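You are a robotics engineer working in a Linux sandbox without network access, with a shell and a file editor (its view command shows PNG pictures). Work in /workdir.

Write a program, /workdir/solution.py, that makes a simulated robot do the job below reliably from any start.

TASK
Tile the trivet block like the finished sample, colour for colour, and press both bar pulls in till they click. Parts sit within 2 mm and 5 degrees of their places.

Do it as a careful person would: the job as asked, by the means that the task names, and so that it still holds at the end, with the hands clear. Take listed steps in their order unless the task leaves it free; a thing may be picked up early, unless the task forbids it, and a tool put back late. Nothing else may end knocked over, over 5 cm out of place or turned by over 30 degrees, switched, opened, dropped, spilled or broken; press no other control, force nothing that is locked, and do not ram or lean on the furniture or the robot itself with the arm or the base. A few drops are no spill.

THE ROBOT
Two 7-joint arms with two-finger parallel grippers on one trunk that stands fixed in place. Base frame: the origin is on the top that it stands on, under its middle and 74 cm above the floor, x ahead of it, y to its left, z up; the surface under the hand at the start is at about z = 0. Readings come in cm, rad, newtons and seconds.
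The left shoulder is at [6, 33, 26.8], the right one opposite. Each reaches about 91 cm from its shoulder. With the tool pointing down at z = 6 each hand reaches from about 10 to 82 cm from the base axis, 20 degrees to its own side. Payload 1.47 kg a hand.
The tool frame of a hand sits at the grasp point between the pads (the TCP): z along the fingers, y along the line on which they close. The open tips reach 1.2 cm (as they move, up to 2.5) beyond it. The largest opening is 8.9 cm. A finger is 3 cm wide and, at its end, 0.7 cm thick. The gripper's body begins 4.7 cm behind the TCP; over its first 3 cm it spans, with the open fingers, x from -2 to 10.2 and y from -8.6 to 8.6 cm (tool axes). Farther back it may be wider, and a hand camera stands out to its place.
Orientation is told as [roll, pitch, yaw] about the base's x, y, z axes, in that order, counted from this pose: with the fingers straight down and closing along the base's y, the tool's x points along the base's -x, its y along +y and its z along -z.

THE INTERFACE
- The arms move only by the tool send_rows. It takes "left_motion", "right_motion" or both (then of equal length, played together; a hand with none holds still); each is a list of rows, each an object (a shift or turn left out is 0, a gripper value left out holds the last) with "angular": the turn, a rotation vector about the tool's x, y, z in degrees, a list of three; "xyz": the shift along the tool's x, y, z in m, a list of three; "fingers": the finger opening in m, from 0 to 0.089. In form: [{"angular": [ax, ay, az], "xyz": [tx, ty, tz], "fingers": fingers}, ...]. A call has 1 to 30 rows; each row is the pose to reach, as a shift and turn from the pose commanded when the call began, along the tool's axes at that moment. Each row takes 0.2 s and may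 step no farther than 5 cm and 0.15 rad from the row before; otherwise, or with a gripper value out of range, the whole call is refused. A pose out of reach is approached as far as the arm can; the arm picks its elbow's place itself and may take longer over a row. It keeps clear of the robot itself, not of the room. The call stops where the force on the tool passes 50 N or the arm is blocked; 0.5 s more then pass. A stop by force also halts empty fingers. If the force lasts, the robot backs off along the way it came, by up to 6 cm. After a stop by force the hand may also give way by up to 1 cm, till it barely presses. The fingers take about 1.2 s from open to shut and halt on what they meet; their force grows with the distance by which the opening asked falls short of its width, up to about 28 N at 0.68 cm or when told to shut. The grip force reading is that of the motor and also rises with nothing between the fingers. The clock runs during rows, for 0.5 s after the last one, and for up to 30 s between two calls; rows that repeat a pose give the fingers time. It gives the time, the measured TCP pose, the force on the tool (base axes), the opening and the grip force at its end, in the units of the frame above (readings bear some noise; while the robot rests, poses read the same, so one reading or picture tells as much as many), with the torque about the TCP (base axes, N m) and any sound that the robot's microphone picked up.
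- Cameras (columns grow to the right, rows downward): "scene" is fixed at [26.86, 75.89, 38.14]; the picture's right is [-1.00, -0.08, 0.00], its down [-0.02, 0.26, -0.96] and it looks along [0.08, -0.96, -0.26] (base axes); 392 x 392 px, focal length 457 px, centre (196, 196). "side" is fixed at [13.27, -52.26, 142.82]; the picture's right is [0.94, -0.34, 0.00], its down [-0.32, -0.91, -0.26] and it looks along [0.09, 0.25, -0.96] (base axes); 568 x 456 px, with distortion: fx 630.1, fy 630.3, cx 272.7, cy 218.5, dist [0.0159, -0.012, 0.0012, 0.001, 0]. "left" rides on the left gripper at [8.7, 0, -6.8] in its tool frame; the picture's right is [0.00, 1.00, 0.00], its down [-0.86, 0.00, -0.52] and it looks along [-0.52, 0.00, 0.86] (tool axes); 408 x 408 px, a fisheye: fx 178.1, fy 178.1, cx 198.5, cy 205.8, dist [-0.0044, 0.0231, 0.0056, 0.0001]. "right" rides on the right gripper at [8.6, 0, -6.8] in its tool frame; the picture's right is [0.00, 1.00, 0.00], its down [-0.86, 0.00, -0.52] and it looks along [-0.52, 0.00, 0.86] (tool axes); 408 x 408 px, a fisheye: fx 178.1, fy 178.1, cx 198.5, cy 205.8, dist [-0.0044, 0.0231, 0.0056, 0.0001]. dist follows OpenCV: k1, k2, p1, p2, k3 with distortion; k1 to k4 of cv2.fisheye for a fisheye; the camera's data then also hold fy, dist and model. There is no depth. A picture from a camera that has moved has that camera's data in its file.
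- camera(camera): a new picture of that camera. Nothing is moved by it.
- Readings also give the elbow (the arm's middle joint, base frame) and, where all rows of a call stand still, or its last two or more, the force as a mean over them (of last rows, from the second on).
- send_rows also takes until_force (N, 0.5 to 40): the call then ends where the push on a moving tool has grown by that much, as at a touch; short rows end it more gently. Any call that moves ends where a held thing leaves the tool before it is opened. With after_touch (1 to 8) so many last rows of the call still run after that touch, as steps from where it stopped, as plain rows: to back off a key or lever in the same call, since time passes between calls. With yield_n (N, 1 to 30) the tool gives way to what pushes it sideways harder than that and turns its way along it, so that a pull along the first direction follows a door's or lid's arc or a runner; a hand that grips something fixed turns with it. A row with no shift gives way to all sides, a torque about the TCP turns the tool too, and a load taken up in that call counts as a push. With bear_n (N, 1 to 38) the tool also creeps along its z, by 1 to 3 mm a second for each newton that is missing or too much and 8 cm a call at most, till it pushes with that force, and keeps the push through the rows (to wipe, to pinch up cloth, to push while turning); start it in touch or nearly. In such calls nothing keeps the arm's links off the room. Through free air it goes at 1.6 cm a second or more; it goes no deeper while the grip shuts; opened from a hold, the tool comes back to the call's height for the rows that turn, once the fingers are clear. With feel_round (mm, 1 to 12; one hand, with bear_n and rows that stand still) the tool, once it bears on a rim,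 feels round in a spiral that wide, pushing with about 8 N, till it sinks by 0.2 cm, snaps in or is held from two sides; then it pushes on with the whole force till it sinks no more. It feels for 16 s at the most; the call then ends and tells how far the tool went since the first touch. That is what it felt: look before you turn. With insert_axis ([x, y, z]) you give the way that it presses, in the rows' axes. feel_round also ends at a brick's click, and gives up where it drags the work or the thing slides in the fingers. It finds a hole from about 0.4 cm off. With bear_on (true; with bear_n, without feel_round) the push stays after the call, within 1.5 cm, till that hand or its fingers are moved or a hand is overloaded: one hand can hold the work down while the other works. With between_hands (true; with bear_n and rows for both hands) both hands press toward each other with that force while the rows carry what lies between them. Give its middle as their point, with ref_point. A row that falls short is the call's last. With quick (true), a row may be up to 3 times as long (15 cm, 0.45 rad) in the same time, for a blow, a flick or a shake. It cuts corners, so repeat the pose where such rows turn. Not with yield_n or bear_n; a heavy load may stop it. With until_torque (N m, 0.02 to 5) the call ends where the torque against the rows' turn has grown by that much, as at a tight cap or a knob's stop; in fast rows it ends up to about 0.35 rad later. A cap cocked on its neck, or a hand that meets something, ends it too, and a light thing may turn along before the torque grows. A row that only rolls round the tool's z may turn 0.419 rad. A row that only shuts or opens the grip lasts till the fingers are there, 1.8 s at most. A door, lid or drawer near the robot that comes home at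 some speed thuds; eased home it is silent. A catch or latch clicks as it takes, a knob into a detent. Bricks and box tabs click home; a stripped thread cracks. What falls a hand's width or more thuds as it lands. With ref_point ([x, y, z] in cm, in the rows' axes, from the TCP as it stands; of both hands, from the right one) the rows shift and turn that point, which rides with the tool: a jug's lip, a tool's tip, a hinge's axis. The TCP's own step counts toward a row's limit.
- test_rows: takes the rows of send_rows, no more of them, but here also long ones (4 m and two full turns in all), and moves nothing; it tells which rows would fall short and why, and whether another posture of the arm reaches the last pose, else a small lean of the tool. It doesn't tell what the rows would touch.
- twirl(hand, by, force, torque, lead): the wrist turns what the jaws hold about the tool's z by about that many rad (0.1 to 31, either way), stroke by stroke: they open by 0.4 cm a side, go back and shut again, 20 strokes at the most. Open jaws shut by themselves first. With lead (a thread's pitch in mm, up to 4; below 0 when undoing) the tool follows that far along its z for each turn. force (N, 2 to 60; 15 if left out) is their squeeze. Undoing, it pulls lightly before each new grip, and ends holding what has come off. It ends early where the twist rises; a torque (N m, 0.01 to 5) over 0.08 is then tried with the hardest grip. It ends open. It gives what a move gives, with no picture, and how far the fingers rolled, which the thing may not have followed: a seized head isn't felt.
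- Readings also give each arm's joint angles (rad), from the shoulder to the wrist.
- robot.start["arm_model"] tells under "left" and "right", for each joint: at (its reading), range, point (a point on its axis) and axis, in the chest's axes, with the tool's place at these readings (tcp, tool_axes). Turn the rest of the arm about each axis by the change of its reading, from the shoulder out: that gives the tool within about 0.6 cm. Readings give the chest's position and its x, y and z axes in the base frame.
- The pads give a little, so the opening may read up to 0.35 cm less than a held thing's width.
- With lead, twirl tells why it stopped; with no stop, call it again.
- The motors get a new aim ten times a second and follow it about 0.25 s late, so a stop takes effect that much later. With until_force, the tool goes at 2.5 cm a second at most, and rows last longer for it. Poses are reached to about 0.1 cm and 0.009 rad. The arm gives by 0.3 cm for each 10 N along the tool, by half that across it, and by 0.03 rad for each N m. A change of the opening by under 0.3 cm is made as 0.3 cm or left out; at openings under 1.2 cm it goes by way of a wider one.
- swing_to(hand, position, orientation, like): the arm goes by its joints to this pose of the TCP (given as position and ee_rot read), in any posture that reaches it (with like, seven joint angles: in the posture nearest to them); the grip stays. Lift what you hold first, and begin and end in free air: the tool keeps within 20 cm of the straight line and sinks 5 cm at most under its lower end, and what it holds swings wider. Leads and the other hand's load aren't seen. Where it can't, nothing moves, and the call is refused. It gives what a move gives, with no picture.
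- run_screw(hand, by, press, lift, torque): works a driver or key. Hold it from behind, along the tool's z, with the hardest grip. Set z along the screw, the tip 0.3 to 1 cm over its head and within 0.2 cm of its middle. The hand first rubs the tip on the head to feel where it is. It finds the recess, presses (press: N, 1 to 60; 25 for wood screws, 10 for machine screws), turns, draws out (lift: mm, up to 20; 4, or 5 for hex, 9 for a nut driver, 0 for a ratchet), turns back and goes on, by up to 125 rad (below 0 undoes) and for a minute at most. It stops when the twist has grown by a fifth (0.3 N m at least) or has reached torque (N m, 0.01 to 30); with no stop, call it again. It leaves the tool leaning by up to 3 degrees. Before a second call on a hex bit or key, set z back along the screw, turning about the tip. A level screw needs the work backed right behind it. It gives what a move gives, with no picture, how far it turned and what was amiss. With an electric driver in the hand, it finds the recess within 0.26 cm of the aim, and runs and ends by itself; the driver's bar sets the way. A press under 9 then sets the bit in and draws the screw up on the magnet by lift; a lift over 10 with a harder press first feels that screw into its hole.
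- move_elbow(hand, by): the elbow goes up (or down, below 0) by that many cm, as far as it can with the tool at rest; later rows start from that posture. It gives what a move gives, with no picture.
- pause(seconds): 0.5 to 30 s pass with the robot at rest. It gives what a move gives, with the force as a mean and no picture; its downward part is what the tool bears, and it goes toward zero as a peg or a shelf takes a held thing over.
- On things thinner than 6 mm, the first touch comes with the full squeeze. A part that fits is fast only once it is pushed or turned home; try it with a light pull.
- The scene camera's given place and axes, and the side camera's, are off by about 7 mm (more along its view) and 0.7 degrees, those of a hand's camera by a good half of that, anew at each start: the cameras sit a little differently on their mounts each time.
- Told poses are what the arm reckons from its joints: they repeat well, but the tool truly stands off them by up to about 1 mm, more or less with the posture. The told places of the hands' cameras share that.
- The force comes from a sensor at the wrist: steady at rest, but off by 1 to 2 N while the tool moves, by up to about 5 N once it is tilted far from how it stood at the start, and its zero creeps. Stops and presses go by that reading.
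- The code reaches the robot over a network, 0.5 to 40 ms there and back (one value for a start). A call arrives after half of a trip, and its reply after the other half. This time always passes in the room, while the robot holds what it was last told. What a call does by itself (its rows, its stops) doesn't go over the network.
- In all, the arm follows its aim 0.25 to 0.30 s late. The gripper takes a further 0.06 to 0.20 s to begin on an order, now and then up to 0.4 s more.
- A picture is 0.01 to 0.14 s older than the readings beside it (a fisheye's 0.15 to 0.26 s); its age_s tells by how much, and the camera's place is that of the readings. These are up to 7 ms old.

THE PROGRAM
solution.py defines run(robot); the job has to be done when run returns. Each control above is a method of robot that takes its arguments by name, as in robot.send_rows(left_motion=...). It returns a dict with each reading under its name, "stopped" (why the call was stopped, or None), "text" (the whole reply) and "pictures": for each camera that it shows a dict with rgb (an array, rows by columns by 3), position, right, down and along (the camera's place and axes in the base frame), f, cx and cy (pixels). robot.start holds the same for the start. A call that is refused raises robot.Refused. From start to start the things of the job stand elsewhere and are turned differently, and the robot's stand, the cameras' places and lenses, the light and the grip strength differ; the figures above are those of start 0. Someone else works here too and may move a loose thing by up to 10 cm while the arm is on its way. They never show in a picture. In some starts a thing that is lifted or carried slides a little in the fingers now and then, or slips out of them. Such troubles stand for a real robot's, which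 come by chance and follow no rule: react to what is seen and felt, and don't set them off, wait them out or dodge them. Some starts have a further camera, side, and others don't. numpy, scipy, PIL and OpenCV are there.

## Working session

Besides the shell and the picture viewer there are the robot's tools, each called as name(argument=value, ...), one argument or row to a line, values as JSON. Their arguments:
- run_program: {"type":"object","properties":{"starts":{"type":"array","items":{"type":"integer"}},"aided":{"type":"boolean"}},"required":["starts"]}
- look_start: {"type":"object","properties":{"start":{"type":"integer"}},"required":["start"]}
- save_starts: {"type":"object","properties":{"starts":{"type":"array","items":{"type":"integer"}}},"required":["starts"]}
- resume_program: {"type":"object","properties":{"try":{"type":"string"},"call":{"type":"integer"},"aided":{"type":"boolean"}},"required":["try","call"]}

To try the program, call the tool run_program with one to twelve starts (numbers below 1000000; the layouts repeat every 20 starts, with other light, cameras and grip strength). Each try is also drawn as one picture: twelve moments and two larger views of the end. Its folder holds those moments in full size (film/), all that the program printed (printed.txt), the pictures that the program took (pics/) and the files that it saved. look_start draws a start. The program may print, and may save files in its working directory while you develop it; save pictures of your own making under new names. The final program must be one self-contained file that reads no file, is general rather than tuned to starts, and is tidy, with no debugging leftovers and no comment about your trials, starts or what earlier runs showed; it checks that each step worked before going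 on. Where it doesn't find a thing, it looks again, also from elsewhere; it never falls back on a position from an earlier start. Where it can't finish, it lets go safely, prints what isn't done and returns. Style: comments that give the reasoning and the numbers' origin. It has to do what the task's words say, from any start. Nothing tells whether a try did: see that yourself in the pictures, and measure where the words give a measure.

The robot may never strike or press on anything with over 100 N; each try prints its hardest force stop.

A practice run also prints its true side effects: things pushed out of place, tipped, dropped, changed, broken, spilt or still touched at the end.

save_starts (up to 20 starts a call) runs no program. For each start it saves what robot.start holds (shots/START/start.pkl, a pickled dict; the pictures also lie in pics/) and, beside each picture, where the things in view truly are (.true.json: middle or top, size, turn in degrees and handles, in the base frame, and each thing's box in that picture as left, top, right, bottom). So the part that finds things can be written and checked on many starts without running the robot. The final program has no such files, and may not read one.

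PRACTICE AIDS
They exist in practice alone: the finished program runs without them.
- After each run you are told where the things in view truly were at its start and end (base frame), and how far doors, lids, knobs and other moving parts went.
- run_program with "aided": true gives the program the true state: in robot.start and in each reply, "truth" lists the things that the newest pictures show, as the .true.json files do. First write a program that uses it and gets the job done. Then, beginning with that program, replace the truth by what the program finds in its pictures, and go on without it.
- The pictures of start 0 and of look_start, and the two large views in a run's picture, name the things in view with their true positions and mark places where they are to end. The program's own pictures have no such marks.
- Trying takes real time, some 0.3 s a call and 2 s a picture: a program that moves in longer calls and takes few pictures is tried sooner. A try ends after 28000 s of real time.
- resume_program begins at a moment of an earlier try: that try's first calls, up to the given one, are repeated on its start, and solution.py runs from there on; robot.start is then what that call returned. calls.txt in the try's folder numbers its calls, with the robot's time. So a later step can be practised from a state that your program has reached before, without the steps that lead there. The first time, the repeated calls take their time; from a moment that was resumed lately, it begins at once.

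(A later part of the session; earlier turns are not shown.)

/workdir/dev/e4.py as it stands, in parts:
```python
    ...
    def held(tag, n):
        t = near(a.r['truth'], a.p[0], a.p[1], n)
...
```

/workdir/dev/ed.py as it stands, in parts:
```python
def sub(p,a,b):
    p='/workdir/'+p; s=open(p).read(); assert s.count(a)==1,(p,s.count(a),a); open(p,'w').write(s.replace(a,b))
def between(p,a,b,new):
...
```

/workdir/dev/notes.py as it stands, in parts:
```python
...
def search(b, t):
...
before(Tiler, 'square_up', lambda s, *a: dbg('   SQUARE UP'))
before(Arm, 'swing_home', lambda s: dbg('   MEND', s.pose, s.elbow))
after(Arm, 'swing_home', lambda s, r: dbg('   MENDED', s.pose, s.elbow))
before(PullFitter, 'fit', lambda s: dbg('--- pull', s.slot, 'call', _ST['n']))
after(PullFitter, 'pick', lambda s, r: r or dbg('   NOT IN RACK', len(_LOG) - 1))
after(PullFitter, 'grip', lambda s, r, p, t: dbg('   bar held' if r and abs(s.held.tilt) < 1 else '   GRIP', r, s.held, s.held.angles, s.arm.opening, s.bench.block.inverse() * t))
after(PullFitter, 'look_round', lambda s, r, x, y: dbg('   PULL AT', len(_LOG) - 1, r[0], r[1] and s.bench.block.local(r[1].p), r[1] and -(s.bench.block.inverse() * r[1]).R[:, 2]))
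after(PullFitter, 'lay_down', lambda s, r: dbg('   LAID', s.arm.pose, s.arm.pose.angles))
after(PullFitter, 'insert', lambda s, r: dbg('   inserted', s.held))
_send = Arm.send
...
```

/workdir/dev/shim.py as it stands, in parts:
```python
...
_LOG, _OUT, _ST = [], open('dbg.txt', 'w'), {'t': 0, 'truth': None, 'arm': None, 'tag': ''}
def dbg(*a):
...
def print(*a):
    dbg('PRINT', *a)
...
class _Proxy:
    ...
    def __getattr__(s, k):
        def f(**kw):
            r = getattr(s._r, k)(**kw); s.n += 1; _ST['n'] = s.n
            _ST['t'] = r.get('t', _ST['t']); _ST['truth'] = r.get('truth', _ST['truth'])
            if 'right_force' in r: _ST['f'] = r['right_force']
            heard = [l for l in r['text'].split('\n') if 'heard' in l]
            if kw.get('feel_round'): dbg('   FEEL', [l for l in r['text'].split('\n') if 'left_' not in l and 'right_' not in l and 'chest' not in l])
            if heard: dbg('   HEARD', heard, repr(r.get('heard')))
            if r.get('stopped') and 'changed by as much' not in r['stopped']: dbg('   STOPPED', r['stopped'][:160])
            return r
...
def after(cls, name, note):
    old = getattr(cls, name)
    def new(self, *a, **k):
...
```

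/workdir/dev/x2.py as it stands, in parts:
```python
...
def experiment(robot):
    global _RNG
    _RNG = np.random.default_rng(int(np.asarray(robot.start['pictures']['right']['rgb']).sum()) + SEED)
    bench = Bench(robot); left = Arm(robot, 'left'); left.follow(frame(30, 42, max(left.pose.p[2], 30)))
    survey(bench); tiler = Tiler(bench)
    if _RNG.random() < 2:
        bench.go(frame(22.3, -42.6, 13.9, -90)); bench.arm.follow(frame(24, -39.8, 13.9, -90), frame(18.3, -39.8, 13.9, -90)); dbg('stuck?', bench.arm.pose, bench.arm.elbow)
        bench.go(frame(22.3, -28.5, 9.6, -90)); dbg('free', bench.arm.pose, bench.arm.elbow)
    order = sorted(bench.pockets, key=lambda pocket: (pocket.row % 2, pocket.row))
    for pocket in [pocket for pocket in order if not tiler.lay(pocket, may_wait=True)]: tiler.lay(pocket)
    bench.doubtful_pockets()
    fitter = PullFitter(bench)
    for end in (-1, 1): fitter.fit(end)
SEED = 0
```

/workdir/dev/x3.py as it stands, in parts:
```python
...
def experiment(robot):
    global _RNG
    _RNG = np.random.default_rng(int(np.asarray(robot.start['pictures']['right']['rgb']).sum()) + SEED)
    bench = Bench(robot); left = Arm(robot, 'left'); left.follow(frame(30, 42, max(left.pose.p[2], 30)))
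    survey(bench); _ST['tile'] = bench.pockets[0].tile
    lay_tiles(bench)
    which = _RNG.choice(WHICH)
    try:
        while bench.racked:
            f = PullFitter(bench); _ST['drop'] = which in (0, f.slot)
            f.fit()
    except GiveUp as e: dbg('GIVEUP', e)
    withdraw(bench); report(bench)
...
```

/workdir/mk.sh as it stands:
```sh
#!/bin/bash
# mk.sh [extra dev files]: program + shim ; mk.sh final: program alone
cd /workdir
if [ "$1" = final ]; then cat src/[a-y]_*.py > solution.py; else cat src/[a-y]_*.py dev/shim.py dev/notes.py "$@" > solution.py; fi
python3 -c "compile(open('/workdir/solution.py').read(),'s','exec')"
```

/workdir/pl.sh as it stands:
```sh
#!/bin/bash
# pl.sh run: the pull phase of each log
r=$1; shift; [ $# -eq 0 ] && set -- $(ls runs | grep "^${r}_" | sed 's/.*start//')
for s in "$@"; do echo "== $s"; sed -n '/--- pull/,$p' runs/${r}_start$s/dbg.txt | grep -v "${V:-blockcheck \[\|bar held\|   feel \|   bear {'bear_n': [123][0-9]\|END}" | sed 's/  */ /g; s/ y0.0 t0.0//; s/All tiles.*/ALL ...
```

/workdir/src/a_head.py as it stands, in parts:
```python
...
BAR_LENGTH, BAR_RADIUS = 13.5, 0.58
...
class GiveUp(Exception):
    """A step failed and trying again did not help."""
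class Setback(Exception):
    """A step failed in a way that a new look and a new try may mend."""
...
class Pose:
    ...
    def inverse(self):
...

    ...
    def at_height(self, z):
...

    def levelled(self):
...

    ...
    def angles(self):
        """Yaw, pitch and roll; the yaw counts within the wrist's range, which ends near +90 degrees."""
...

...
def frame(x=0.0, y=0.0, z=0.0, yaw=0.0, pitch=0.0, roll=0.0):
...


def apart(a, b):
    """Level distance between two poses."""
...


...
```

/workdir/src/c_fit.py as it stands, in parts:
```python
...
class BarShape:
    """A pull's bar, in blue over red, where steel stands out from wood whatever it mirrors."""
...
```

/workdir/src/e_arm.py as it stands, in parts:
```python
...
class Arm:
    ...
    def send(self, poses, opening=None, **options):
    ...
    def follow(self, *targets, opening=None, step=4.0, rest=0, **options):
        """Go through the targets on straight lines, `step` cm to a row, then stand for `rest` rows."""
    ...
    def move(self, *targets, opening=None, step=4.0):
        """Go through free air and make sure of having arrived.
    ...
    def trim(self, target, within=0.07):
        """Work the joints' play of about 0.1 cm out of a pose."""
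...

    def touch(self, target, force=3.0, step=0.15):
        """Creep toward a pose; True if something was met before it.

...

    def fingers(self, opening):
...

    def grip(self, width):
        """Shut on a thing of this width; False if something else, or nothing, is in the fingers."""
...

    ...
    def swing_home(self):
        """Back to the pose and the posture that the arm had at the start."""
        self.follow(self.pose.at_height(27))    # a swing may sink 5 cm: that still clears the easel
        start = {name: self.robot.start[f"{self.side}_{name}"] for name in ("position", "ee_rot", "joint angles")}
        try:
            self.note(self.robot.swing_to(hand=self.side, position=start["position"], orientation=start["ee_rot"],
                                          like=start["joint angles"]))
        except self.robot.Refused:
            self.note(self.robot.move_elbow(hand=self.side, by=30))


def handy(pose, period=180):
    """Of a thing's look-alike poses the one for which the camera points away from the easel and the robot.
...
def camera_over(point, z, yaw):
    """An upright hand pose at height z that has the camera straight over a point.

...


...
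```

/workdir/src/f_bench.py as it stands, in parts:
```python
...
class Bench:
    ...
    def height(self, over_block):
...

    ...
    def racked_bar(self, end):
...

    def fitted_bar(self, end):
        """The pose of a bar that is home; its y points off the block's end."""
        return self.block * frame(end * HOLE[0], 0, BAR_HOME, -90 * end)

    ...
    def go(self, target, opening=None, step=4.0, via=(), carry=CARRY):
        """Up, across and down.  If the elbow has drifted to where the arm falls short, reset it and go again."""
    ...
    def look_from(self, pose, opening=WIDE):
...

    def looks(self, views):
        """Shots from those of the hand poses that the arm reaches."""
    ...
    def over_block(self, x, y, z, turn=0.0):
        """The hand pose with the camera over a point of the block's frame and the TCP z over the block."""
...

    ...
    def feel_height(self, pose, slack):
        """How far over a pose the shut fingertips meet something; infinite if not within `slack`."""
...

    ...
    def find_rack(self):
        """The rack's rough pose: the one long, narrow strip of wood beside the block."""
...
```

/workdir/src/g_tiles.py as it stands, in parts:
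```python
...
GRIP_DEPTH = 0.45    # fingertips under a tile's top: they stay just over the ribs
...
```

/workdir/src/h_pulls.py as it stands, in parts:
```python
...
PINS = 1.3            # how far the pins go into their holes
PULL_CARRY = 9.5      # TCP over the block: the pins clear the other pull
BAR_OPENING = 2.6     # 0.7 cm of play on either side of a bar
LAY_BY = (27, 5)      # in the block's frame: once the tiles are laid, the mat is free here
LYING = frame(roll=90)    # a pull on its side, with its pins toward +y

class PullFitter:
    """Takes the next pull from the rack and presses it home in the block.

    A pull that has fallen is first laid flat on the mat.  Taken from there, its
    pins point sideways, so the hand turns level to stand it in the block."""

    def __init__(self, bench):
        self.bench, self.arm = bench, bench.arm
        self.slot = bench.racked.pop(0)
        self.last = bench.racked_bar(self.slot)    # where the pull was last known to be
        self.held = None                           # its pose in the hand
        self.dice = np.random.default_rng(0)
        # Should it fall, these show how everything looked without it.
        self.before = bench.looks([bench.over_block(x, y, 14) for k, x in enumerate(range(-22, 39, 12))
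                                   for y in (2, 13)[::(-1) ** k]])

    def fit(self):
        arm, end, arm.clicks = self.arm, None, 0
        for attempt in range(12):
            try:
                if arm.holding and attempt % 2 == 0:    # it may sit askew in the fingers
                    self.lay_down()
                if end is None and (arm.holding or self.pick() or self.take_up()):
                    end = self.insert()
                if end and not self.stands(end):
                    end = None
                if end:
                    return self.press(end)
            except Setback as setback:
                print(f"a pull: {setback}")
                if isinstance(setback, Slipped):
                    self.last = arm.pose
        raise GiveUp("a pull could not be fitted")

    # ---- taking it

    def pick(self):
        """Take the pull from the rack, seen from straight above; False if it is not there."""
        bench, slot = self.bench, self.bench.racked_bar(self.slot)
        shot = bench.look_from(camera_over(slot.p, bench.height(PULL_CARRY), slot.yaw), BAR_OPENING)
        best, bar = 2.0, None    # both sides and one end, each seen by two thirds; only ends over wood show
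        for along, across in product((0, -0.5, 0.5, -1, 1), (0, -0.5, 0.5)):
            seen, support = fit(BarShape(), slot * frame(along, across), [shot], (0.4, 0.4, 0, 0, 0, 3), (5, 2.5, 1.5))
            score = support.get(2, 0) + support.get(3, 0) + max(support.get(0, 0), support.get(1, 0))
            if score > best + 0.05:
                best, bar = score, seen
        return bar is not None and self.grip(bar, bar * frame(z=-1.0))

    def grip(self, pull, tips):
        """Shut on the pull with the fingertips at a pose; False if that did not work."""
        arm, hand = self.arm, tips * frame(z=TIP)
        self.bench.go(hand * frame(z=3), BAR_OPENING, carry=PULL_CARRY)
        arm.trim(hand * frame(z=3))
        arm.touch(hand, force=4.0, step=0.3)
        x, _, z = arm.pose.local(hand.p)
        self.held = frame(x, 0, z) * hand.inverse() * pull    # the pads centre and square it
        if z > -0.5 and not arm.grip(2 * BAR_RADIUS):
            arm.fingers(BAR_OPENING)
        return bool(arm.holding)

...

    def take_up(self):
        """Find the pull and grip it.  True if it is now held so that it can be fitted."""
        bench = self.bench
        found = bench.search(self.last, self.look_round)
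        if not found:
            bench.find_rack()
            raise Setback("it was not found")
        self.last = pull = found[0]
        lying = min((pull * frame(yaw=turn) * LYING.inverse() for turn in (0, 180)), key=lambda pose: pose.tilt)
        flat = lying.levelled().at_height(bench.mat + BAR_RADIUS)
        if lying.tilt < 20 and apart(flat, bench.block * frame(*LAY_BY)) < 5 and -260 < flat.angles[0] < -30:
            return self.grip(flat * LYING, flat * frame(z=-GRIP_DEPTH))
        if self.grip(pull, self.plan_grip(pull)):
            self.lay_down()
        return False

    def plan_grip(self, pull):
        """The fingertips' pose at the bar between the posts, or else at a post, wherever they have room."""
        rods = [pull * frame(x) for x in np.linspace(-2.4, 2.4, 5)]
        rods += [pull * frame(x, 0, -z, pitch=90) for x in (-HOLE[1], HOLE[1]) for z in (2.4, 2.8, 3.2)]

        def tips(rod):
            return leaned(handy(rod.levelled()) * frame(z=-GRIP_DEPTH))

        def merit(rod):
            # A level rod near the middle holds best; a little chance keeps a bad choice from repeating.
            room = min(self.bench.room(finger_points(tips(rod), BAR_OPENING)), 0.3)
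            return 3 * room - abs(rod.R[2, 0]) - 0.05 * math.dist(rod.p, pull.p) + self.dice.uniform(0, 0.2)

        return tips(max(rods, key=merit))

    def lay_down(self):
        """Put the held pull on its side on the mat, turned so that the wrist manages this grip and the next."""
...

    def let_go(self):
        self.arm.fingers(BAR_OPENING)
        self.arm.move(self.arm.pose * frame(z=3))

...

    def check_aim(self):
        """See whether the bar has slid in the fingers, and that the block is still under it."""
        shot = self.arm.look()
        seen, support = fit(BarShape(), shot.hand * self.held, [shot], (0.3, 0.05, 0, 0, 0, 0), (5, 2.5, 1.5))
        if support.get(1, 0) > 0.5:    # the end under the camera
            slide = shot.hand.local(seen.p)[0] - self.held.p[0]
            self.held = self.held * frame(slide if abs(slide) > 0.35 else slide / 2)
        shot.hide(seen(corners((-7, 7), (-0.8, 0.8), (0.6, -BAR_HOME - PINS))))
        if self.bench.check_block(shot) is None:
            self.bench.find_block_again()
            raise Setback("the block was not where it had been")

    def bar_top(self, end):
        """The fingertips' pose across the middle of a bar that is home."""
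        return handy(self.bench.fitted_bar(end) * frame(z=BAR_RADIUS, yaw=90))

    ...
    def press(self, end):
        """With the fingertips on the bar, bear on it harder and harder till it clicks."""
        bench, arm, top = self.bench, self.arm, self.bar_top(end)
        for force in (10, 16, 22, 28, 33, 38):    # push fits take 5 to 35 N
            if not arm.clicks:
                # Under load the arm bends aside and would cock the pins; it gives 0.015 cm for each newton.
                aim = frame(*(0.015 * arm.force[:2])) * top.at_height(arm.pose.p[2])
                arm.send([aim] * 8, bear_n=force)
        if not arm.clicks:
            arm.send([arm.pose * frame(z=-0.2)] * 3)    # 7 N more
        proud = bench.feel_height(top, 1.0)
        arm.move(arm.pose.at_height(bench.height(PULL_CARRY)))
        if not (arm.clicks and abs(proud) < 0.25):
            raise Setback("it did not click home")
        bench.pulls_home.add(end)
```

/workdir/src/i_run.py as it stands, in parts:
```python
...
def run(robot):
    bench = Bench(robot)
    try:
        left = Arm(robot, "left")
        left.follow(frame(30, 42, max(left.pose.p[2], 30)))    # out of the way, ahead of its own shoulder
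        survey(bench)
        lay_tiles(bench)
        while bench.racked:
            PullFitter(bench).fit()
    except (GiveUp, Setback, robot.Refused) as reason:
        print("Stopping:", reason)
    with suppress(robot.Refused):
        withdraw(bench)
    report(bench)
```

```bash
cd /workdir && cat src/b_shot.py src/c_fit.py src/d_read.py
```

```text
# ---------------------------------------------------------------- pictures

EDGE_FLOOR = 7.0    # grey levels over two pixels: about three times the cameras' grain


class Shot:
    """A picture of the hand camera, and the way between it and the room."""

    def __init__(self, picture, hand, opening, mount):
        self.rgb = np.asarray(picture["rgb"], np.float32)
        self.hand = hand
        self.mount = mount    # the camera's error on its mount, shared by all shots
        u, _, vt = np.linalg.svd(np.stack([picture[k] for k in ("right", "down", "along")], 1))
        self.told = Pose(picture["position"], u @ vt)
        self.focal = np.array([picture["f"], picture.get("fy", picture["f"])])
        # The told centre counts from a pixel's corner, OpenCV from its middle.
        self.centre = np.array([picture["cx"], picture["cy"]]) - 0.5
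        self.dist = picture["dist"]
        self.free = np.zeros(self.rgb.shape[:2], np.uint8)
        size = len(self.free)
        cv2.circle(self.free, (size // 2, size // 2), size // 2 - 8, 1, -1)
        self.free[3 * size // 4:] = 0    # the palm fills the lowest quarter
        pad = opening / 2
        tip, knuckle, link = (corners((-1.6, 1.6), (pad - 0.1, outer), (z,))
                              for outer, z in ((pad + 1.0, -TIP - 0.15), (pad + 2.2, 1.2), (9.0, 5.0)))
        for side in (-1, 1):
            self.hide(hand(np.vstack([tip, knuckle]) * [1, side, 1]))
            self.hide(hand(np.vstack([knuckle, link]) * [1, side, 1]))

    @property
    def eye(self):
        return self.told.moved(self.mount)

    def hide(self, points):
        """Leave out what a convex thing with these corners covers."""
        hull = cv2.convexHull(np.round(self.project(points)).astype(np.int32))
        cv2.fillConvexPoly(self.free, hull, 0)

    def project(self, points):
        q = self.eye.local(points)
        radius = np.hypot(q[..., 0], q[..., 1]) + 1e-9
        angle = np.arctan2(radius, q[..., 2])
        a2, k = angle * angle, self.dist
        bent = angle * (1 + a2 * (k[0] + a2 * (k[1] + a2 * (k[2] + a2 * k[3]))))
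        return q[..., :2] * (bent / radius)[..., None] * self.focal + self.centre

    def read(self, pixels, image):
        """Values of an image at a 2-D array of pixels, and which of them show the room."""
        pixels = pixels.astype(np.float32)
        values = cv2.remap(image, pixels, None, cv2.INTER_CUBIC)
        return values, cv2.remap(self.free, pixels, None, cv2.INTER_NEAREST) > 0

    def sample(self, points, image=None):
        return self.read(self.project(points), self.rgb if image is None else image)

    def colour(self, pose, length, width=TILE_WIDTH):
        """Log colour of a tile's top, or None if it is not in view.

        Glare only ever adds light, so the darker part of the face is taken."""
        patch = grid(np.linspace(-1, 1, 15) * (length / 2 - 0.45), np.linspace(-1, 1, 5) * 0.27 * width)
        values, seen = self.sample(pose(patch))
        if seen.mean() < 0.6:
            return None
        values = values[seen]
        darker = values[np.argsort(values.sum(1))[:len(values) // 2]]
        return np.log(np.maximum(darker.mean(0), 1.0))

    def edges(self, image, points, outward, reach):
        """Look for an edge near each point, `reach` pixels either way.

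        A one-channel image has to fall on the way out; in colour any change
        counts.  Of several edges the innermost is taken, because shadows, side
        faces and neighbours all lie farther out than a thing's own rim.
        Gives the pixels found, the edges' normals, and which points are in view
        and which of them have an edge."""
        pixels = self.project(points[0])
        along = self.project(points[0] + 0.02 * points[1]) - pixels
        along /= np.linalg.norm(along, axis=1, keepdims=True) + 1e-12
        normal = along[:, ::-1] * [1, -1]
        out = self.project(points[0] + 0.02 * outward) - pixels
        normal *= np.where((out * normal).sum(1) < 0, -1, 1)[:, None]
        steps = np.arange(-reach - 1, reach + 1.01, 0.25)
        line = pixels[:, None] + steps[:, None] * normal[:, None]
        profile, seen = self.read(line, image)
        for side in (-1, 1):
            profile = profile + self.read(line + side * along[:, None], image)[0]
        change = (profile[:, :-8] - profile[:, 8:]) / 3    # over two pixels
        change = np.linalg.norm(change, axis=2) if change.ndim == 3 else change
        before, here, after = change[:, :-2], change[:, 1:-1], change[:, 2:]
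        floor = np.maximum(EDGE_FLOOR, 0.5 * change.max(1, keepdims=True))
        peak = (here >= before) & (here > after) & (here > floor)
        row, i = np.arange(len(pixels)), peak.argmax(1)
        a, b, c = before[row, i], here[row, i], after[row, i]
        offset = steps[i + 5] + 0.125 * (a - c) / np.minimum(a - 2 * b + c, -1e-6) * peak.any(1)
        seen = seen.all(1)
        return pixels + offset[:, None] * normal, normal, seen, seen & peak.any(1)


# ---------------------------------------------------------------- fitting outlines

def rectangle_rim(length, width, spacing):
    """Points on a rectangle's four sides: place, direction, way out, side number."""
    parts = []
    for side, (out, half, run) in enumerate([((1, 0, 0), length / 2, width), ((-1, 0, 0), length / 2, width),
                                             ((0, 1, 0), width / 2, length), ((0, -1, 0), width / 2, length)]):
        out = np.array(out, float)
        along = np.cross([0, 0, 1], out)
        count = max(7, round(run / spacing))
        for u in np.linspace(0.3 - run / 2, run / 2 - 0.3, count):
            parts.append([*(half * out + u * along), *along, *out, side])
    return np.array(parts)


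class TileShape:
    """A tile's outline; its pose is that of its top face."""

    def __init__(self, length, width=TILE_WIDTH, height=TILE_HEIGHT):
        self.width, self.height = width, height
        self.top = rectangle_rim(length, width, 0.3)

    def rim(self, eye):
        # Over a side face that shows, the bevel glints; the face's lower edge is the cleaner one.
        rim, sight = self.top.copy(), eye - self.top[:, :3]
        face_angle = self.height * (sight * rim[:, 6:9]).sum(1) / (sight * sight).sum(1)
        rim[face_angle > 0.02, 2] -= self.height    # 0.02 rad are 3.5 pixels
        return rim

    @staticmethod
    def image(shot):
        # Glints on the bevels and the ribs are thin bright lines, which would double the edges.
        return cv2.morphologyEx(shot.rgb, cv2.MORPH_OPEN, np.ones((3, 3)))


class BarShape:
    """A pull's bar, in blue over red, where steel stands out from wood whatever it mirrors."""

    @staticmethod
    def rim(eye):
        toward = np.array([0.0, *eye[1:]]) / np.linalg.norm(eye[1:])
        along = np.array([1.0, 0.0, 0.0])
        beside = np.cross(toward, along)
        parts = []
        for side, way in enumerate((1, -1)):
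            # An end face mirrors the wood, so the bar seems to end at that face's upper arc.
            for angle in np.linspace(-0.6, 0.6, 7):
                point = way * BAR_LENGTH / 2 * along + BAR_RADIUS * (math.cos(angle) * toward + math.sin(angle) * beside)
                parts.append([*point, *beside, *(way * along), side])
            for x in np.linspace(-0.47, 0.47, 30) * BAR_LENGTH:
                parts.append([*(x * along + way * BAR_RADIUS * beside), *along, *(way * beside), side + 2])
        return np.array(parts)

    @staticmethod
    def image(shot):
        return 80 * np.minimum(np.log((shot.rgb[..., 2] + 10) / (shot.rgb[..., 0] + 10)), -0.2)


class BlockShape:
    """The block's top: its outline and the four holes, in red less green, where its wood is bright."""

    def __init__(self):
        holes = []
        for x, y, _ in corners((-HOLE[0], HOLE[0]), (-HOLE[1], HOLE[1]), (0,)):
            for angle in np.linspace(0, 2 * np.pi, 10, endpoint=False):
                c, s = math.cos(angle), math.sin(angle)
                holes.append([x + HOLE[2] * c, y + HOLE[2] * s, 0, -s, c, 0, -c, -s, 0, 4])
        self.outline, self.holes = rectangle_rim(*BLOCK[:2], 0.7), np.array(holes)

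    def rim(self, eye):
        # Where a side face shows, wood meets wood and the top's edge is not to be seen.
        face_hidden = ((self.outline[:, :3] - eye) * self.outline[:, 6:9]).sum(1) > 0.3
        return np.vstack([self.outline[face_hidden], self.holes])

    @staticmethod
    def image(shot):
        return shot.rgb[..., 0] - shot.rgb[..., 1]


def fit(shape, pose, shots, slack, reaches=(4, 2.5, 1.5), mount_slack=None, within=1.4):
    """Lay a shape's rim on the edges in the shots.

    `slack` tells how far the pose may be off along and about its own axes (cm,
    degrees; 0 holds that one).  With `mount_slack` the camera's mount is fitted
    as well.  Gives the pose and, for each side of the shape that is in view, the
    share of it that has an edge `within` so many pixels; 1.4 are a bevel's width."""
    mount = shots[0].mount
    slack = np.concatenate([slack, np.zeros(6) if mount_slack is None else mount_slack])
    slack = slack * np.tile(np.repeat([1.0, math.pi / 180], 3), 2)
    free, state, mount_before = slack > 0, np.zeros(12), mount.copy()
    images = [shape.image(shot) for shot in shots]

    def place(values):
        state[free] = values * slack[free]
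        mount[:] = mount_before + state[6:]
        return pose.moved(state[:6])

    def misses(values):
        now = place(values)
        return [((shot.project(now(rim[:, :3])) - pixels) * normal).sum(1)
                for shot, (rim, pixels, normal, _, _) in zip(shots, found)]

    def cost(values):
        # Edges are good to 0.3 px; the logarithm keeps stray ones from pulling.
        miss = np.concatenate([m[f[4]] for m, f in zip(misses(values), found)]) / 0.3
        scale = reach * 1.3
        return np.concatenate([np.sign(miss) * scale * np.sqrt(np.log1p((miss / scale) ** 2)), 2 * values])

    values = np.zeros(free.sum())
    for reach in reaches:
        now, found = place(values), []
        for shot, image in zip(shots, images):
            rim = shape.rim(now.local(shot.eye.p))
            found.append((rim, *shot.edges(image, (now(rim[:, :3]), rim[:, 3:6] @ now.R.T),
                                           rim[:, 6:9] @ now.R.T, reach)))
        values = least_squares(cost, values, method="lm", xtol=1e-4, ftol=1e-4).x
    close = np.concatenate([(np.abs(m) < within) & f[4] for m, f in zip(misses(values), found)])
    seen = np.concatenate([f[3] for f in found])
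    sides = np.concatenate([f[0][:, 9] for f in found])
    support = {int(side): close[seen & (sides == side)].mean()
               for side in set(sides) if (seen & (sides == side)).sum() >= 4}
    return place(values), support


# ---------------------------------------------------------------- searching

CELL = 0.12    # cm to a pixel of a top view: about what the camera resolves from 20 cm
HUE_WEIGHT = 2.5    # light and shade change brightness far more than hue, so hue weighs more


def tones(image, blur):
    """Log colours, in which a step is the same in light and in shade."""
    image = np.log(cv2.GaussianBlur(np.maximum(image, 0), (0, 0), blur) + 15)
    light = image.mean(2, keepdims=True)
    return light + HUE_WEIGHT * (image - light)


def shifted(image, rows, columns):
    move = np.float32([[1, 0, -columns], [0, 1, -rows]])
    return cv2.warpAffine(image, move, image.shape[::-1])


def find_rectangles(shots, middle, reach, sizes, cell=CELL, plain=True, most=12):
    """Level rectangles of the given sizes at the height of `middle`, within `reach` of it.

    All four sides have to show an edge, so a piece of a longer thing or a gap
    between things scores low.  Gives (score, index of the size, pose), best first."""
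    steps = np.arange(-reach, reach, cell)
    count = len(steps)
    views = []
    for shot in shots:
        top, seen = shot.sample(grid(steps, steps) + middle)
        views.append(np.dstack([tones(top, 1.3), cv2.erode(np.float32(seen), np.ones((5, 5)))]))
    turn = min(6.0, math.degrees(4 * cell / max(max(size) for size in sizes)))
    best = np.zeros((len(sizes), count, count), np.float32)
    best_yaw = np.zeros_like(best)
    for yaw in np.linspace(0, 180, round(180 / turn), endpoint=False):
        warp = cv2.getRotationMatrix2D(((count - 1) / 2,) * 2, -yaw, 1)
        ends = sides = busy = weight = 0
        for view in views:
            turned = cv2.warpAffine(view, warp, (count, count))
            colour, seen = turned[..., :3], np.float32(turned[..., 3] > 0.99)
            gx, gy = (np.sqrt(cv2.transform(cv2.Sobel(colour, -1, *d) ** 2, np.ones((1, 3)))) / 4
                      for d in ((0, 1), (1, 0)))
            total = gx + gy + 0.2    # a step of 20 % counts half, a stronger one little more
            ends = ends + seen * np.maximum(gx - gy, 0) / total
            sides = sides + seen * np.maximum(gy - gx, 0) / total
            busy = busy + seen * (gx + gy) / total
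            weight = weight + seen
        ends, sides, busy = (a / np.maximum(weight, 1) for a in (ends, sides, busy))
        for k, size in enumerate(sizes):
            length, width = (s / cell for s in size)
            end = cv2.blur(ends, (int(width - 2) | 1, 1))
            side = cv2.blur(sides, (1, int(length - 2) | 1))
            four = [shifted(end, s * length / 2, 0) for s in (-1, 1)] + [shifted(side, 0, s * width / 2) for s in (-1, 1)]
            score = 4 / sum(1 / (a + 1e-3) for a in four)
            if plain:
                score -= 0.8 * cv2.blur(busy, (max(1, int(width - 9)) | 1, max(1, int(length - 9)) | 1))
            score = cv2.warpAffine(score, warp, (count, count), flags=cv2.INTER_LINEAR | cv2.WARP_INVERSE_MAP)
            better = score > best[k]
            best[k][better], best_yaw[k][better] = score[better], yaw
    hits = []
    for k in range(len(sizes)):
        peaks = (best[k] == cv2.dilate(best[k], np.ones((11, 11)))) & (best[k] > 0.05)
        found = [(float(best[k, i, j]), k, frame(*(middle + [steps[i], steps[j], 0]), float(best_yaw[k, i, j]) - 180))
                 for i, j in np.argwhere(peaks)]
        hits += sorted(found, key=lambda hit: -hit[0])[:most]
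    return sorted(hits, key=lambda hit: -hit[0])


# ---------------------------------------------------------------- pockets, sample and colours

class Pocket:
    def __init__(self, row, first, units):
        self.row, self.first, self.units = row, first, units
        self.place = frame((first + (units - UNITS) / 2) * PITCH, (row - (ROWS - 1) / 2) * PITCH, TILE_HEIGHT)
        self.colour = None    # what the sample shows here
        self.tile = None      # the tile that is meant for it
        self.filled = False

    def __str__(self):
        return f"the tile of row {self.row + 1}, units {self.first + 1} to {self.first + self.units}"


def read_pockets(shots, block):
    """The pockets, from the cross ribs: a rib is a streak on the plain bed."""
    along, across = np.linspace(-0.9, 0.9, 19), np.linspace(-0.7, 0.7, 9)
    streak = np.zeros((ROWS, UNITS - 1))
    for row, line in np.ndindex(streak.shape):
        middle = [(line + 1 - UNITS / 2) * PITCH, (row - (ROWS - 1) / 2) * PITCH, RIB_HEIGHT / 2]
        sizes = []
        for shot in shots:
            values, seen = shot.sample(block(grid(along, across) + middle))
            if seen.all():
                profile = np.log(values.mean((1, 2)) + 10)
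                rest = profile - np.linspace(profile[:3].mean(), profile[-3:].mean(), len(profile))
                sizes.append(np.ptp(rest[5:-5]))
        streak[row, line] = np.median(sizes) if sizes else np.nan
    if np.isnan(streak).any():
        return None
    # The streaks fall into two groups, rib and no rib; part them at the widest step.
    ranked = np.sort(streak.ravel())
    limit = ranked[np.argmax(np.diff(ranked[:-ROWS]))]
    pockets = []
    for row in range(ROWS):
        cuts = [0, *(np.flatnonzero(streak[row] > limit) + 1), UNITS]
        pockets += [Pocket(row, a, b - a) for a, b in zip(cuts, cuts[1:])]
    return pockets


def dark_lines(shot, blur):
    """How much each pixel looks like a dark joint between tiles, 0 to 1."""
    light = np.log(shot.rgb.max(2) + 10)
    dip = cv2.morphologyEx(light, cv2.MORPH_BLACKHAT, cv2.getStructuringElement(cv2.MORPH_ELLIPSE, (7, 7)))
    return cv2.GaussianBlur(np.minimum(dip / 0.4, 1.0), (0, 0), blur)


def joint_pattern(pockets):
    """Points on a finished trivet and their weights: + on the joints, - on the tiles.

    Long joints, cross joints and tiles weigh so that a plain face scores 0 and
    only the right way round scores in full."""
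    long_joints = [((unit + 0.5 - UNITS / 2) * PITCH, (line - ROWS / 2) * PITCH)
                   for line in range(ROWS + 1) for unit in range(UNITS)]
    cross_joints, faces = [], []
    for pocket in pockets:
        x, y = pocket.place.p[:2]
        for half in range(-pocket.units, pocket.units + 1):
            points = [(x + half * PITCH / 2, y + dy) for dy in (-0.5, 0.5)]
            (cross_joints if abs(half) == pocket.units else faces).extend(points)
    groups = ((long_joints, 0.5), (cross_joints, 0.5), (faces, -1.0))
    points = np.array([(x, y, 0.0) for group, _ in groups for x, y in group])
    return points, np.concatenate([np.full(len(group), weight / len(group)) for group, weight in groups])


def find_sample(shot, pockets, table):
    """Where the pattern of joints stands on its easel, facing the robot: (score, pose)."""
    points, weights = joint_pattern(pockets)
    cell, border = 0.3, 50
    xs, ys = (shot.eye.p[k] + np.arange(low, high, cell) for k, low, high in ((0, -15, 65), (1, -50, 50)))
    lines, planes, best = dark_lines(shot, 1.0), {}, (-1.0, None)
    for yaw in range(-24, 25, 3):
        for way in (-90, 90):
            stand = frame(0, 0, table + EASEL_MIDDLE, yaw, pitch=-EASEL_TILT) * frame(yaw=way)
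            score = 0
            for (x, y, z), weight in zip(stand(points), weights):
                level = round(z, 2)
                if level not in planes:
                    values, seen = shot.sample(grid(xs, ys, level), lines)
                    planes[level] = values * seen
                i, j = border + round(x / cell), border + round(y / cell)
                score = score + weight * planes[level][i:i + len(xs) - 2 * border, j:j + len(ys) - 2 * border]
            i, j = np.unravel_index(score.argmax(), score.shape)
            if score[i, j] > best[0]:
                best = (float(score[i, j]), frame(xs[i + border], ys[j + border]) * stand)
    return best


def fit_sample(shots, pockets, pose):
    """Refine the sample's pose in all six ways: (score, pose)."""
    points, weights = joint_pattern(pockets)
    unit = np.array([0.4, 0.4, 0.8, 0.05, 0.04, 0.03])    # steps that move the pattern by a pixel or two
    for blur in (2.5, 1.0):
        images = [dark_lines(shot, blur) for shot in shots]

        def cost(step):
            places = pose.moved(step * unit)(points)[None]
            return -np.mean([np.prod(shot.sample(places, image), 0)[0] @ weights
                             for shot, image in zip(shots, images)])

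        result = minimize(cost, np.zeros(6), method="Nelder-Mead",
                          options={"initial_simplex": np.vstack([np.zeros(6), np.eye(6)]), "xatol": 0.05})
        pose = pose.moved(result.x * unit)
    return -result.fun, pose


def dullest(colours):
    """Of several looks at one face the darkest, since glare only ever adds light."""
    return min((colour for colour in colours if colour is not None), key=sum, default=None)
```

```bash
cd /workdir/dev && cp -r ../src /workdir/v/src_before_standup 2>/dev/null; cat > /tmp/e.py <<'EOF'
from ed import *
between('src/h_pulls.py','class PullFitter:','    def grip(self, pull, tips):','''class PullFitter:
    """Takes a pull from the rack and presses it home at one end of the block.

    A pull that has fallen is laid flat on the mat, taken up from there and stood on its pins."""

    def __init__(self, bench, end):
        self.bench, self.arm, self.end = bench, bench.arm, end
        bench.racked.remove(end)
        self.stand = bench.racked_bar(end)    # where the pull stands ready
        self.last = self.stand                # where it was last known to be
        self.held = None                      # its pose in the hand
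        self.dice = np.random.default_rng(0)
        # Should it fall, these show how everything looked without it.
        self.before = bench.looks([bench.over_block(x, y, 14) for k, x in enumerate(range(-22, 39, 12))
                                   for y in (2, 13)[::(-1) ** k]])

    def fit(self):
        arm, inserted, arm.clicks = self.arm, False, 0
        for attempt in range(14):
            try:
                if arm.holding and (attempt % 2 == 0 or self.held.tilt > 1):    # it may sit askew in the fingers
                    self.lay_down()
                if not inserted and (arm.holding or self.pick()):
                    self.insert()
                    inserted = True
                inserted = inserted and self.is_in_holes()
                if inserted:
                    return self.press()
                if not arm.holding:
                    self.take_up()
            except Setback as setback:
                print(f"a pull: {setback}")
                if isinstance(setback, Slipped):
                    self.last = arm.pose
        raise GiveUp("a pull could not be fitted")

    # ---- taking it

    def pick(self):
        """Take the standing pull, seen from straight above; False if it is not there."""
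        bench, stand = self.bench, self.stand
        shot = bench.look_from(camera_over(stand.p, bench.height(PULL_CARRY), stand.yaw), BAR_OPENING)
        best, bar = 2.0, None    # both sides and one end, each seen by two thirds; only ends over wood show
        for along, across in product((0, -0.5, 0.5, -1, 1), (0, -0.5, 0.5)):
            seen, support = fit(BarShape(), stand * frame(along, across), [shot], (0.4, 0.4, 0, 0, 0, 3), (5, 2.5, 1.5))
            score = support.get(2, 0) + support.get(3, 0) + max(support.get(0, 0), support.get(1, 0))
            if score > best + 0.05:
                best, bar = score, seen
        return bar is not None and self.grip(bar, bar * frame(z=-1.0))

''')
between('src/h_pulls.py','    def take_up(self):','    def plan_grip(self, pull):','''    def take_up(self):
        """Find the fallen pull and bring it a step nearer to standing."""
        bench = self.bench
        found = bench.search(self.last, self.look_round)
        if not found:
            bench.find_rack()
            self.stand = bench.racked_bar(self.end)
            raise Setback("it was not found")
        self.last = pull = found[0]
        lying = min((pull * frame(yaw=turn) * LYING.inverse() for turn in (0, 180)), key=lambda pose: pose.tilt)
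        flat = lying.levelled().at_height(bench.mat + BAR_RADIUS)
        if lying.tilt < 20 and apart(flat, bench.block * frame(*LAY_BY)) < 5 and -260 < flat.angles[0] < -30:
            self.arm.swing_home()    # only from this posture does the wrist turn level
            if self.grip(flat * LYING, flat * frame(z=-GRIP_DEPTH)):
                self.stand_up()
        elif self.grip(pull, self.plan_grip(pull)):
            self.lay_down()

''')
between('src/h_pulls.py','    def let_go(self):','    def check_aim(self):','''    def stand_up(self):
        """Turn the hand level and set the pull on its pins' flat ends, on bare wood at the block's right end.

        That end is the one that a level hand reaches, and it is the last to get its pull."""
        bench, arm = self.bench, self.arm
        self.last = self.stand = bench.fitted_bar(1) * frame(-2, 0, PINS)
        hand = self.stand * self.held.inverse()
        bench.go(frame(z=1.2) * hand, step=2.5, carry=PULL_CARRY)
        arm.trim(frame(z=1.2) * hand)
        arm.touch(frame(z=-0.5) * hand, step=0.1)
        self.let_go()

    def let_go(self):
        self.arm.fingers(BAR_OPENING)
        self.arm.move(self.arm.pose * frame(z=3))

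    # ---- fitting it

    def insert(self):
        """Stand the held pull in its two holes and let go."""
        bench, arm = self.bench, self.arm
        self.last = bar = bench.fitted_bar(self.end)
        hover = frame(z=PINS + 1.2)
        bench.go(hover * bar * self.held.inverse(), step=2.5, carry=PULL_CARRY)
        self.check_aim()
        home = bar * self.held.inverse()
        arm.trim(hover * home)
        arm.touch(home, force=4.0)
        # The holes forgive 0.1 cm, no more than the arm's own error.  A pin on a hole's
        # edge slips in under a light push; feeling round finds the holes from 0.4 cm off.
        for options in ({}, {"feel_round": 4}):
            if arm.pose.p[2] > home.p[2] + PINS / 2:
                arm.send([arm.pose] * 8, bear_n=8, **options)
        if arm.pose.p[2] > home.p[2] + PINS / 2:
            raise Setback("its pins did not find the holes")
        self.let_go()

''')
between('src/h_pulls.py','    def bar_top(self, end):','        for force in (10, 16','''    @property
    def top(self):
        """The fingertips' pose across the middle of the bar when it is home."""
        return handy(self.bench.fitted_bar(self.end) * frame(z=BAR_RADIUS, yaw=90))

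    def is_in_holes(self):
        bench = self.bench
        bench.go(self.top.at_height(bench.height(PULL_CARRY)), 0.0)
        return abs(bench.feel_height(self.top, PINS + 0.3)) < PINS + 0.2

    def press(self):
        """With the fingertips on the bar, bear on it harder and harder till it clicks."""
        bench, arm, top = self.bench, self.arm, self.top
''')
sub('src/h_pulls.py','bench.pulls_home.add(end)','bench.pulls_home.add(self.end)')
sub('src/i_run.py','''        while bench.racked:
            PullFitter(bench).fit()''','''        for end in (-1, 1):
            PullFitter(bench, end).fit()''')
sub('src/f_bench.py','''        """The pose of a bar that is home; its y points off the block's end."""''','''        """The pose of a bar that is home, turned the way that suits the wrist at that end."""''')
sub('src/e_arm.py','''        self.follow(self.pose.at_height(27))    # a swing may sink 5 cm: that still clears the easel
''','''        # A swing may sink 5 cm: from 27 cm that still clears the easel.
        self.follow(self.pose.at_height(max(self.pose.p[2], 14)), self.pose.levelled().at_height(27))
''')
sub('dev/notes.py',"dbg('--- pull', s.slot, 'call', _ST['n'])","dbg('--- pull', s.end, 'call', _ST['n'])")
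sub('dev/notes.py',"after(PullFitter, 'insert',","after(PullFitter, 'stand_up', lambda s, r: dbg('   STOOD', s.bench.block.inverse() * s.arm.pose, s.arm.pose.angles, 'call', _ST['n']))\nafter(PullFitter, 'insert',")
sub('dev/notes.py',"dbg('   MEND', s.pose, s.elbow)","dbg('   MEND', s.pose, s.elbow, _ST.get('j'))")
sub('dev/notes.py',"dbg('   MENDED', s.pose, s.elbow)","dbg('   MENDED', s.pose, s.elbow, _ST.get('j'))")
sub('dev/notes.py',"dbg('   bar held' if r and abs(s.held.tilt) < 1 else '   GRIP', r, s.held, s.held.angles, s.arm.opening, s.bench.block.inverse() * t)","dbg('   bar held' if r and abs(s.held.tilt) < 1 and p.p[2] < s.bench.height(3) else '   GRIP', r, s.held, s.held.angles, s.arm.opening, s.bench.block.inverse() * t, len(_LOG) - 1)")
sub('dev/shim.py',"            if 'right_force' in r: _ST['f'] = r['right_force']","            if 'right_force' in r: _ST['f'] = r['right_force']; _ST['j'] = np.round(r['right_joint angles'], 1)")
between('dev/x3.py','        while bench.racked:','    except GiveUp','''        for end in (-1, 1):
            f = PullFitter(bench, end); _ST['drop'] = which in (0, end)
            f.fit()
''')
between('dev/x2.py','    fitter = PullFitter(bench)','SEED = 0','''    for end in (-1, 1): PullFitter(bench, end).fit()
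''')
EOF
python3 /tmp/e.py && cd .. && sed -i "s/\\\\|END}/\\\\| END }/" pl.sh && cat pl.sh && ./mk.sh dev/x3.py && sed -n '/def fit(self)/,/# ---- taking it/p' src/h_pulls.py
```

```text
Traceback (most recent call last):
  File "/tmp/e.py", line 1, in <module>
    from ed import *
ModuleNotFoundError: No module named 'ed'
```

```bash
cd /workdir/dev && PYTHONPATH=. python3 /tmp/e.py && cd .. && sed -i "s/\\\\|END}/\\\\| END }/" pl.sh && cat pl.sh && ./mk.sh dev/x3.py && sed -n '/def fit(self)/,/# ---- taking it/p' src/h_pulls.py
```

```text
#!/bin/bash
# pl.sh run: the pull phase of each log
r=$1; shift; [ $# -eq 0 ] && set -- $(ls runs | grep "^${r}_" | sed 's/.*start//')
for s in "$@"; do echo "== $s"; sed -n '/--- pull/,$p' runs/${r}_start$s/dbg.txt | grep -v "${V:-blockcheck \[\|bar held\|   feel \|   bear {'bear_n': [123][0-9]\| END }" | sed 's/  */ /g; s/ y0.0 t0.0//; s/All tiles.*/ALL DONE/' | cut -c1-${W:-170}; done
    def fit(self):
        arm, inserted, arm.clicks = self.arm, False, 0
        for attempt in range(14):
            try:
                if arm.holding and (attempt % 2 == 0 or self.held.tilt > 1):    # it may sit askew in the fingers
                    self.lay_down()
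                if not inserted and (arm.holding or self.pick()):
                    self.insert()
                    inserted = True
                inserted = inserted and self.is_in_holes()
                if inserted:
                    return self.press()
                if not arm.holding:
                    self.take_up()
            except Setback as setback:
                print(f"a pull: {setback}")
                if isinstance(setback, Slipped):
                    self.last = arm.pose
        raise GiveUp("a pull could not be fitted")

    # ---- taking it
```

```bash
cd /workdir && sed -i 's/^SEED, WHICH = .*/SEED, WHICH = 0, (0,)/' dev/x3.py && ./mk.sh dev/x3.py
```

```text
(no output)
```

run_program(
  starts=[143,144,145,151],
  aided=true,
)

```text
start 143: the program ran to its end; ended at 919 s after 546 calls; force stops 0; side effects: none; picture: runs/024_start143/film.png
truly, at the start (base frame, cm): trivet block middle [27.3, -20.9, 2.6], turned -90.0 degrees; long tile middle [24.5, -44.9, 1.4], turned -89.0 degrees; square tile middle [24.5, -54.3, 1.4], turned -90.0 degrees; long tile middle [24.2, 3.1, 1.4], turned -92.0 degrees; square tile middle [24.1, 12.5, 1.4], turned -90.0 degrees; medium tile middle [29.9, -43.6, 1.4], turned -92.0 degrees; short tile middle [30.0, -53.0, 1.4], turned -91.0 degrees; medium tile middle [29.7, 1.8, 1.4], turned -88.0 degrees; short tile middle [29.6, 11.2, 1.4], turned -90.0 degrees; medium tile middle [35.4, -43.5, 1.4], turned -88.0 degrees; short tile middle [35.5, -52.9, 1.4], turned -92.0 degrees; medium tile middle [35.2, 1.8, 1.4], turned -89.0 degrees; short tile middle [35.1, 11.2, 1.4], turned -91.0 degrees; medium tile middle [40.9, -43.5, 1.4], turned -88.0 degrees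; short tile middle [41.0, -52.9, 1.4], turned -91.0 degrees; medium tile middle [40.7, 1.9, 1.4], turned -92.0 degrees
truly, at the end (base frame, cm): trivet block middle [27.3, -20.9, 2.6], turned -90.0 degrees; long tile middle [24.7, -20.9, 4.4], turned -90.0 degrees; square tile middle [27.3, -11.8, 4.4], turned -89.0 degrees; long tile middle [29.9, -15.6, 4.4], turned -89.0 degrees; square tile middle [29.9, -22.2, 4.4], turned -89.0 degrees; medium tile middle [22.1, -14.4, 4.4], turned -90.0 degrees; short tile middle [27.4, -28.6, 4.4], turned -90.0 degrees; medium tile middle [27.3, -17.0, 4.4], turned -89.0 degrees; short tile middle [22.2, -20.9, 4.4], turned -89.0 degrees; medium tile middle [29.9, -27.4, 4.4], turned -90.0 degrees; short tile middle [24.7, -28.7, 4.4], turned -90.0 degrees; medium tile middle [32.5, -19.6, 4.4], turned -89.0 degrees; short tile middle [32.5, -13.0, 4.4], turned -90.0 degrees; medium tile middle [32.6, -27.3, 4.4], turned -90.0 degrees; short tile middle [27.3, -23.5, 4.4], turned -90.0 degrees; medium tile middle [22.2, -27.4, 4.4], turned -90.0 degrees

start 144: the program ran to its end; ended at 765 s after 488 calls; force stops 0; side effects: none; picture: runs/024_start144/film.png
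truly, at the start (base frame, cm): trivet block middle [27.5, -22.0, 2.6], turned -90.0 degrees; long tile middle [24.5, -46.0, 1.4], turned -89.0 degrees; square tile middle [24.5, -55.4, 1.4], turned -90.0 degrees; long tile middle [24.5, 2.0, 1.4], turned -92.0 degrees; square tile middle [24.5, 11.4, 1.4], turned -90.0 degrees; medium tile middle [30.0, -44.7, 1.4], turned -92.0 degrees; short tile middle [30.0, -54.1, 1.4], turned -91.0 degrees; medium tile middle [30.0, 0.7, 1.4], turned -88.0 degrees; short tile middle [30.0, 10.1, 1.4], turned -90.0 degrees; medium tile middle [35.5, -44.7, 1.4], turned -88.0 degrees; short tile middle [35.5, -54.1, 1.4], turned -92.0 degrees; medium tile middle [35.5, 0.7, 1.4], turned -89.0 degrees; short tile middle [35.5, 10.1, 1.4], turned -91.0 degrees; medium tile middle [41.0, -44.7, 1.4], turned -88.0 degrees; short tile middle [41.0, -54.1, 1.4], turned -91.0 degrees; medium tile middle [41.0, 0.7, 1.4], turned -92.0 degrees
truly, at the end (base frame, cm): trivet block middle [27.5, -22.0, 2.6], turned -90.0 degrees; long tile middle [24.9, -22.0, 4.4], turned -91.0 degrees; square tile middle [27.5, -12.9, 4.4], turned -90.0 degrees; long tile middle [30.1, -16.8, 4.4], turned -91.0 degrees; square tile middle [30.1, -23.3, 4.4], turned -90.0 degrees; medium tile middle [22.3, -15.5, 4.4], turned -90.0 degrees; short tile middle [27.5, -29.8, 4.4], turned -90.0 degrees; medium tile middle [27.5, -18.1, 4.4], turned -90.0 degrees; short tile middle [22.3, -22.0, 4.4], turned -90.0 degrees; medium tile middle [30.1, -28.5, 4.4], turned -90.0 degrees; short tile middle [24.9, -29.8, 4.4], turned -89.0 degrees; medium tile middle [32.7, -20.7, 4.4], turned -90.0 degrees; short tile middle [32.7, -14.2, 4.4], turned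 -90.0 degrees; medium tile middle [22.3, -28.5, 4.4], turned -90.0 degrees; short tile middle [27.5, -24.6, 4.4], turned -90.0 degrees; medium tile middle [32.8, -28.5, 4.4], turned -90.0 degrees

start 145: the program ran to its end; ended at 929 s after 546 calls; force stops 0; side effects: none; picture: runs/024_start145/film.png
truly, at the start (base frame, cm): trivet block middle [27.5, -22.0, 2.6], turned -90.0 degrees; long tile middle [24.5, -46.0, 1.4], turned -89.0 degrees; square tile middle [24.5, -55.4, 1.4], turned -90.0 degrees; long tile middle [24.5, 2.0, 1.4], turned -92.0 degrees; square tile middle [24.5, 11.4, 1.4], turned -90.0 degrees; medium tile middle [30.0, -44.7, 1.4], turned -92.0 degrees; short tile middle [30.0, -54.1, 1.4], turned -91.0 degrees; medium tile middle [30.0, 0.7, 1.4], turned -88.0 degrees; short tile middle [30.0, 10.1, 1.4], turned -90.0 degrees; medium tile middle [35.5, -44.7, 1.4], turned -88.0 degrees; short tile middle [35.5, -54.1, 1.4], turned -92.0 degrees; medium tile middle [35.5, 0.7, 1.4], turned -89.0 degrees; short tile middle [35.5, 10.1, 1.4], turned -91.0 degrees; medium tile middle [41.0, -44.7, 1.4], turned -88.0 degrees; short tile middle [41.0, -54.1, 1.4], turned -91.0 degrees; medium tile middle [41.0, 0.7, 1.4], turned -92.0 degrees
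truly, at the end (base frame, cm): trivet block middle [27.5, -22.0, 2.6], turned -90.0 degrees; long tile middle [24.9, -22.0, 4.4], turned -90.0 degrees; square tile middle [27.5, -12.9, 4.4], turned -90.0 degrees; long tile middle [30.1, -16.8, 4.4], turned -90.0 degrees; square tile middle [30.1, -23.3, 4.4], turned -90.0 degrees; medium tile middle [22.3, -15.5, 4.4], turned -90.0 degrees; short tile middle [27.5, -29.8, 4.4], turned -90.0 degrees; medium tile middle [27.6, -18.1, 4.4], turned -90.0 degrees; short tile middle [22.3, -22.0, 4.4], turned -90.0 degrees; medium tile middle [30.1, -28.5, 4.4], turned -90.0 degrees; short tile middle [24.9, -29.8, 4.4], turned -90.0 degrees; medium tile middle [32.7, -20.7, 4.4], turned -90.0 degrees; short tile middle [32.7, -14.2, 4.4], turned -90.0 degrees; medium tile middle [32.7, -28.5, 4.4], turned -90.0 degrees; short tile middle [27.5, -24.6, 4.4], turned -90.0 degrees; medium tile middle [22.3, -28.5, 4.4], turned -90.0 degrees

start 151: the program ran to its end; ended at 883 s after 533 calls; force stops 0; side effects: none; picture: runs/024_start151/film.png
truly, at the start (base frame, cm): trivet block middle [27.2, -20.7, 2.6], turned -90.0 degrees; long tile middle [24.1, -44.7, 1.4], turned -89.0 degrees; square tile middle [24.1, -54.1, 1.4], turned -90.0 degrees; long tile middle [24.2, 3.3, 1.4], turned -92.0 degrees; square tile middle [24.3, 12.7, 1.4], turned -90.0 degrees; medium tile middle [29.6, -43.4, 1.4], turned -92.0 degrees; short tile middle [29.6, -52.8, 1.4], turned -91.0 degrees; medium tile middle [29.7, 2.0, 1.4], turned -88.0 degrees; short tile middle [29.7, 11.4, 1.4], turned -90.0 degrees; medium tile middle [35.1, -43.5, 1.4], turned -88.0 degrees; short tile middle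 [35.1, -52.9, 1.4], turned -92.0 degrees; medium tile middle [35.2, 1.9, 1.4], turned -89.0 degrees; short tile middle [35.2, 11.3, 1.4], turned -91.0 degrees; medium tile middle [40.6, -43.5, 1.4], turned -88.0 degrees; short tile middle [40.6, -52.9, 1.4], turned -91.0 degrees; medium tile middle [40.7, 1.9, 1.4], turned -92.0 degrees
truly, at the end (base frame, cm): trivet block middle [27.2, -20.7, 2.6], turned -90.0 degrees; long tile middle [24.6, -20.7, 4.4], turned -90.0 degrees; square tile middle [27.2, -11.7, 4.4], turned -90.0 degrees; long tile middle [29.8, -15.6, 4.4], turned -91.0 degrees; square tile middle [29.7, -22.0, 4.4], turned -91.0 degrees; medium tile middle [22.0, -14.2, 4.4], turned -90.0 degrees; short tile middle [27.1, -28.6, 4.4], turned -90.0 degrees; medium tile middle [27.2, -16.9, 4.4], turned -90.0 degrees; short tile middle [21.9, -20.7, 4.4], turned -90.0 degrees; medium tile middle [29.8, -27.2, 4.4], turned -90.0 degrees; short tile middle [24.6, -28.5, 4.4], turned -90.0 degrees; medium tile middle [32.4, -19.5, 4.4], turned -90.0 degrees; short tile middle [27.2, -23.3, 4.4], turned -91.0 degrees; medium tile middle [32.3, -27.3, 4.4], turned -90.0 degrees; short tile middle [32.3, -12.9, 4.4], turned -90.0 degrees; medium tile middle [21.9, -27.2, 4.4], turned -90.0 degrees
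```

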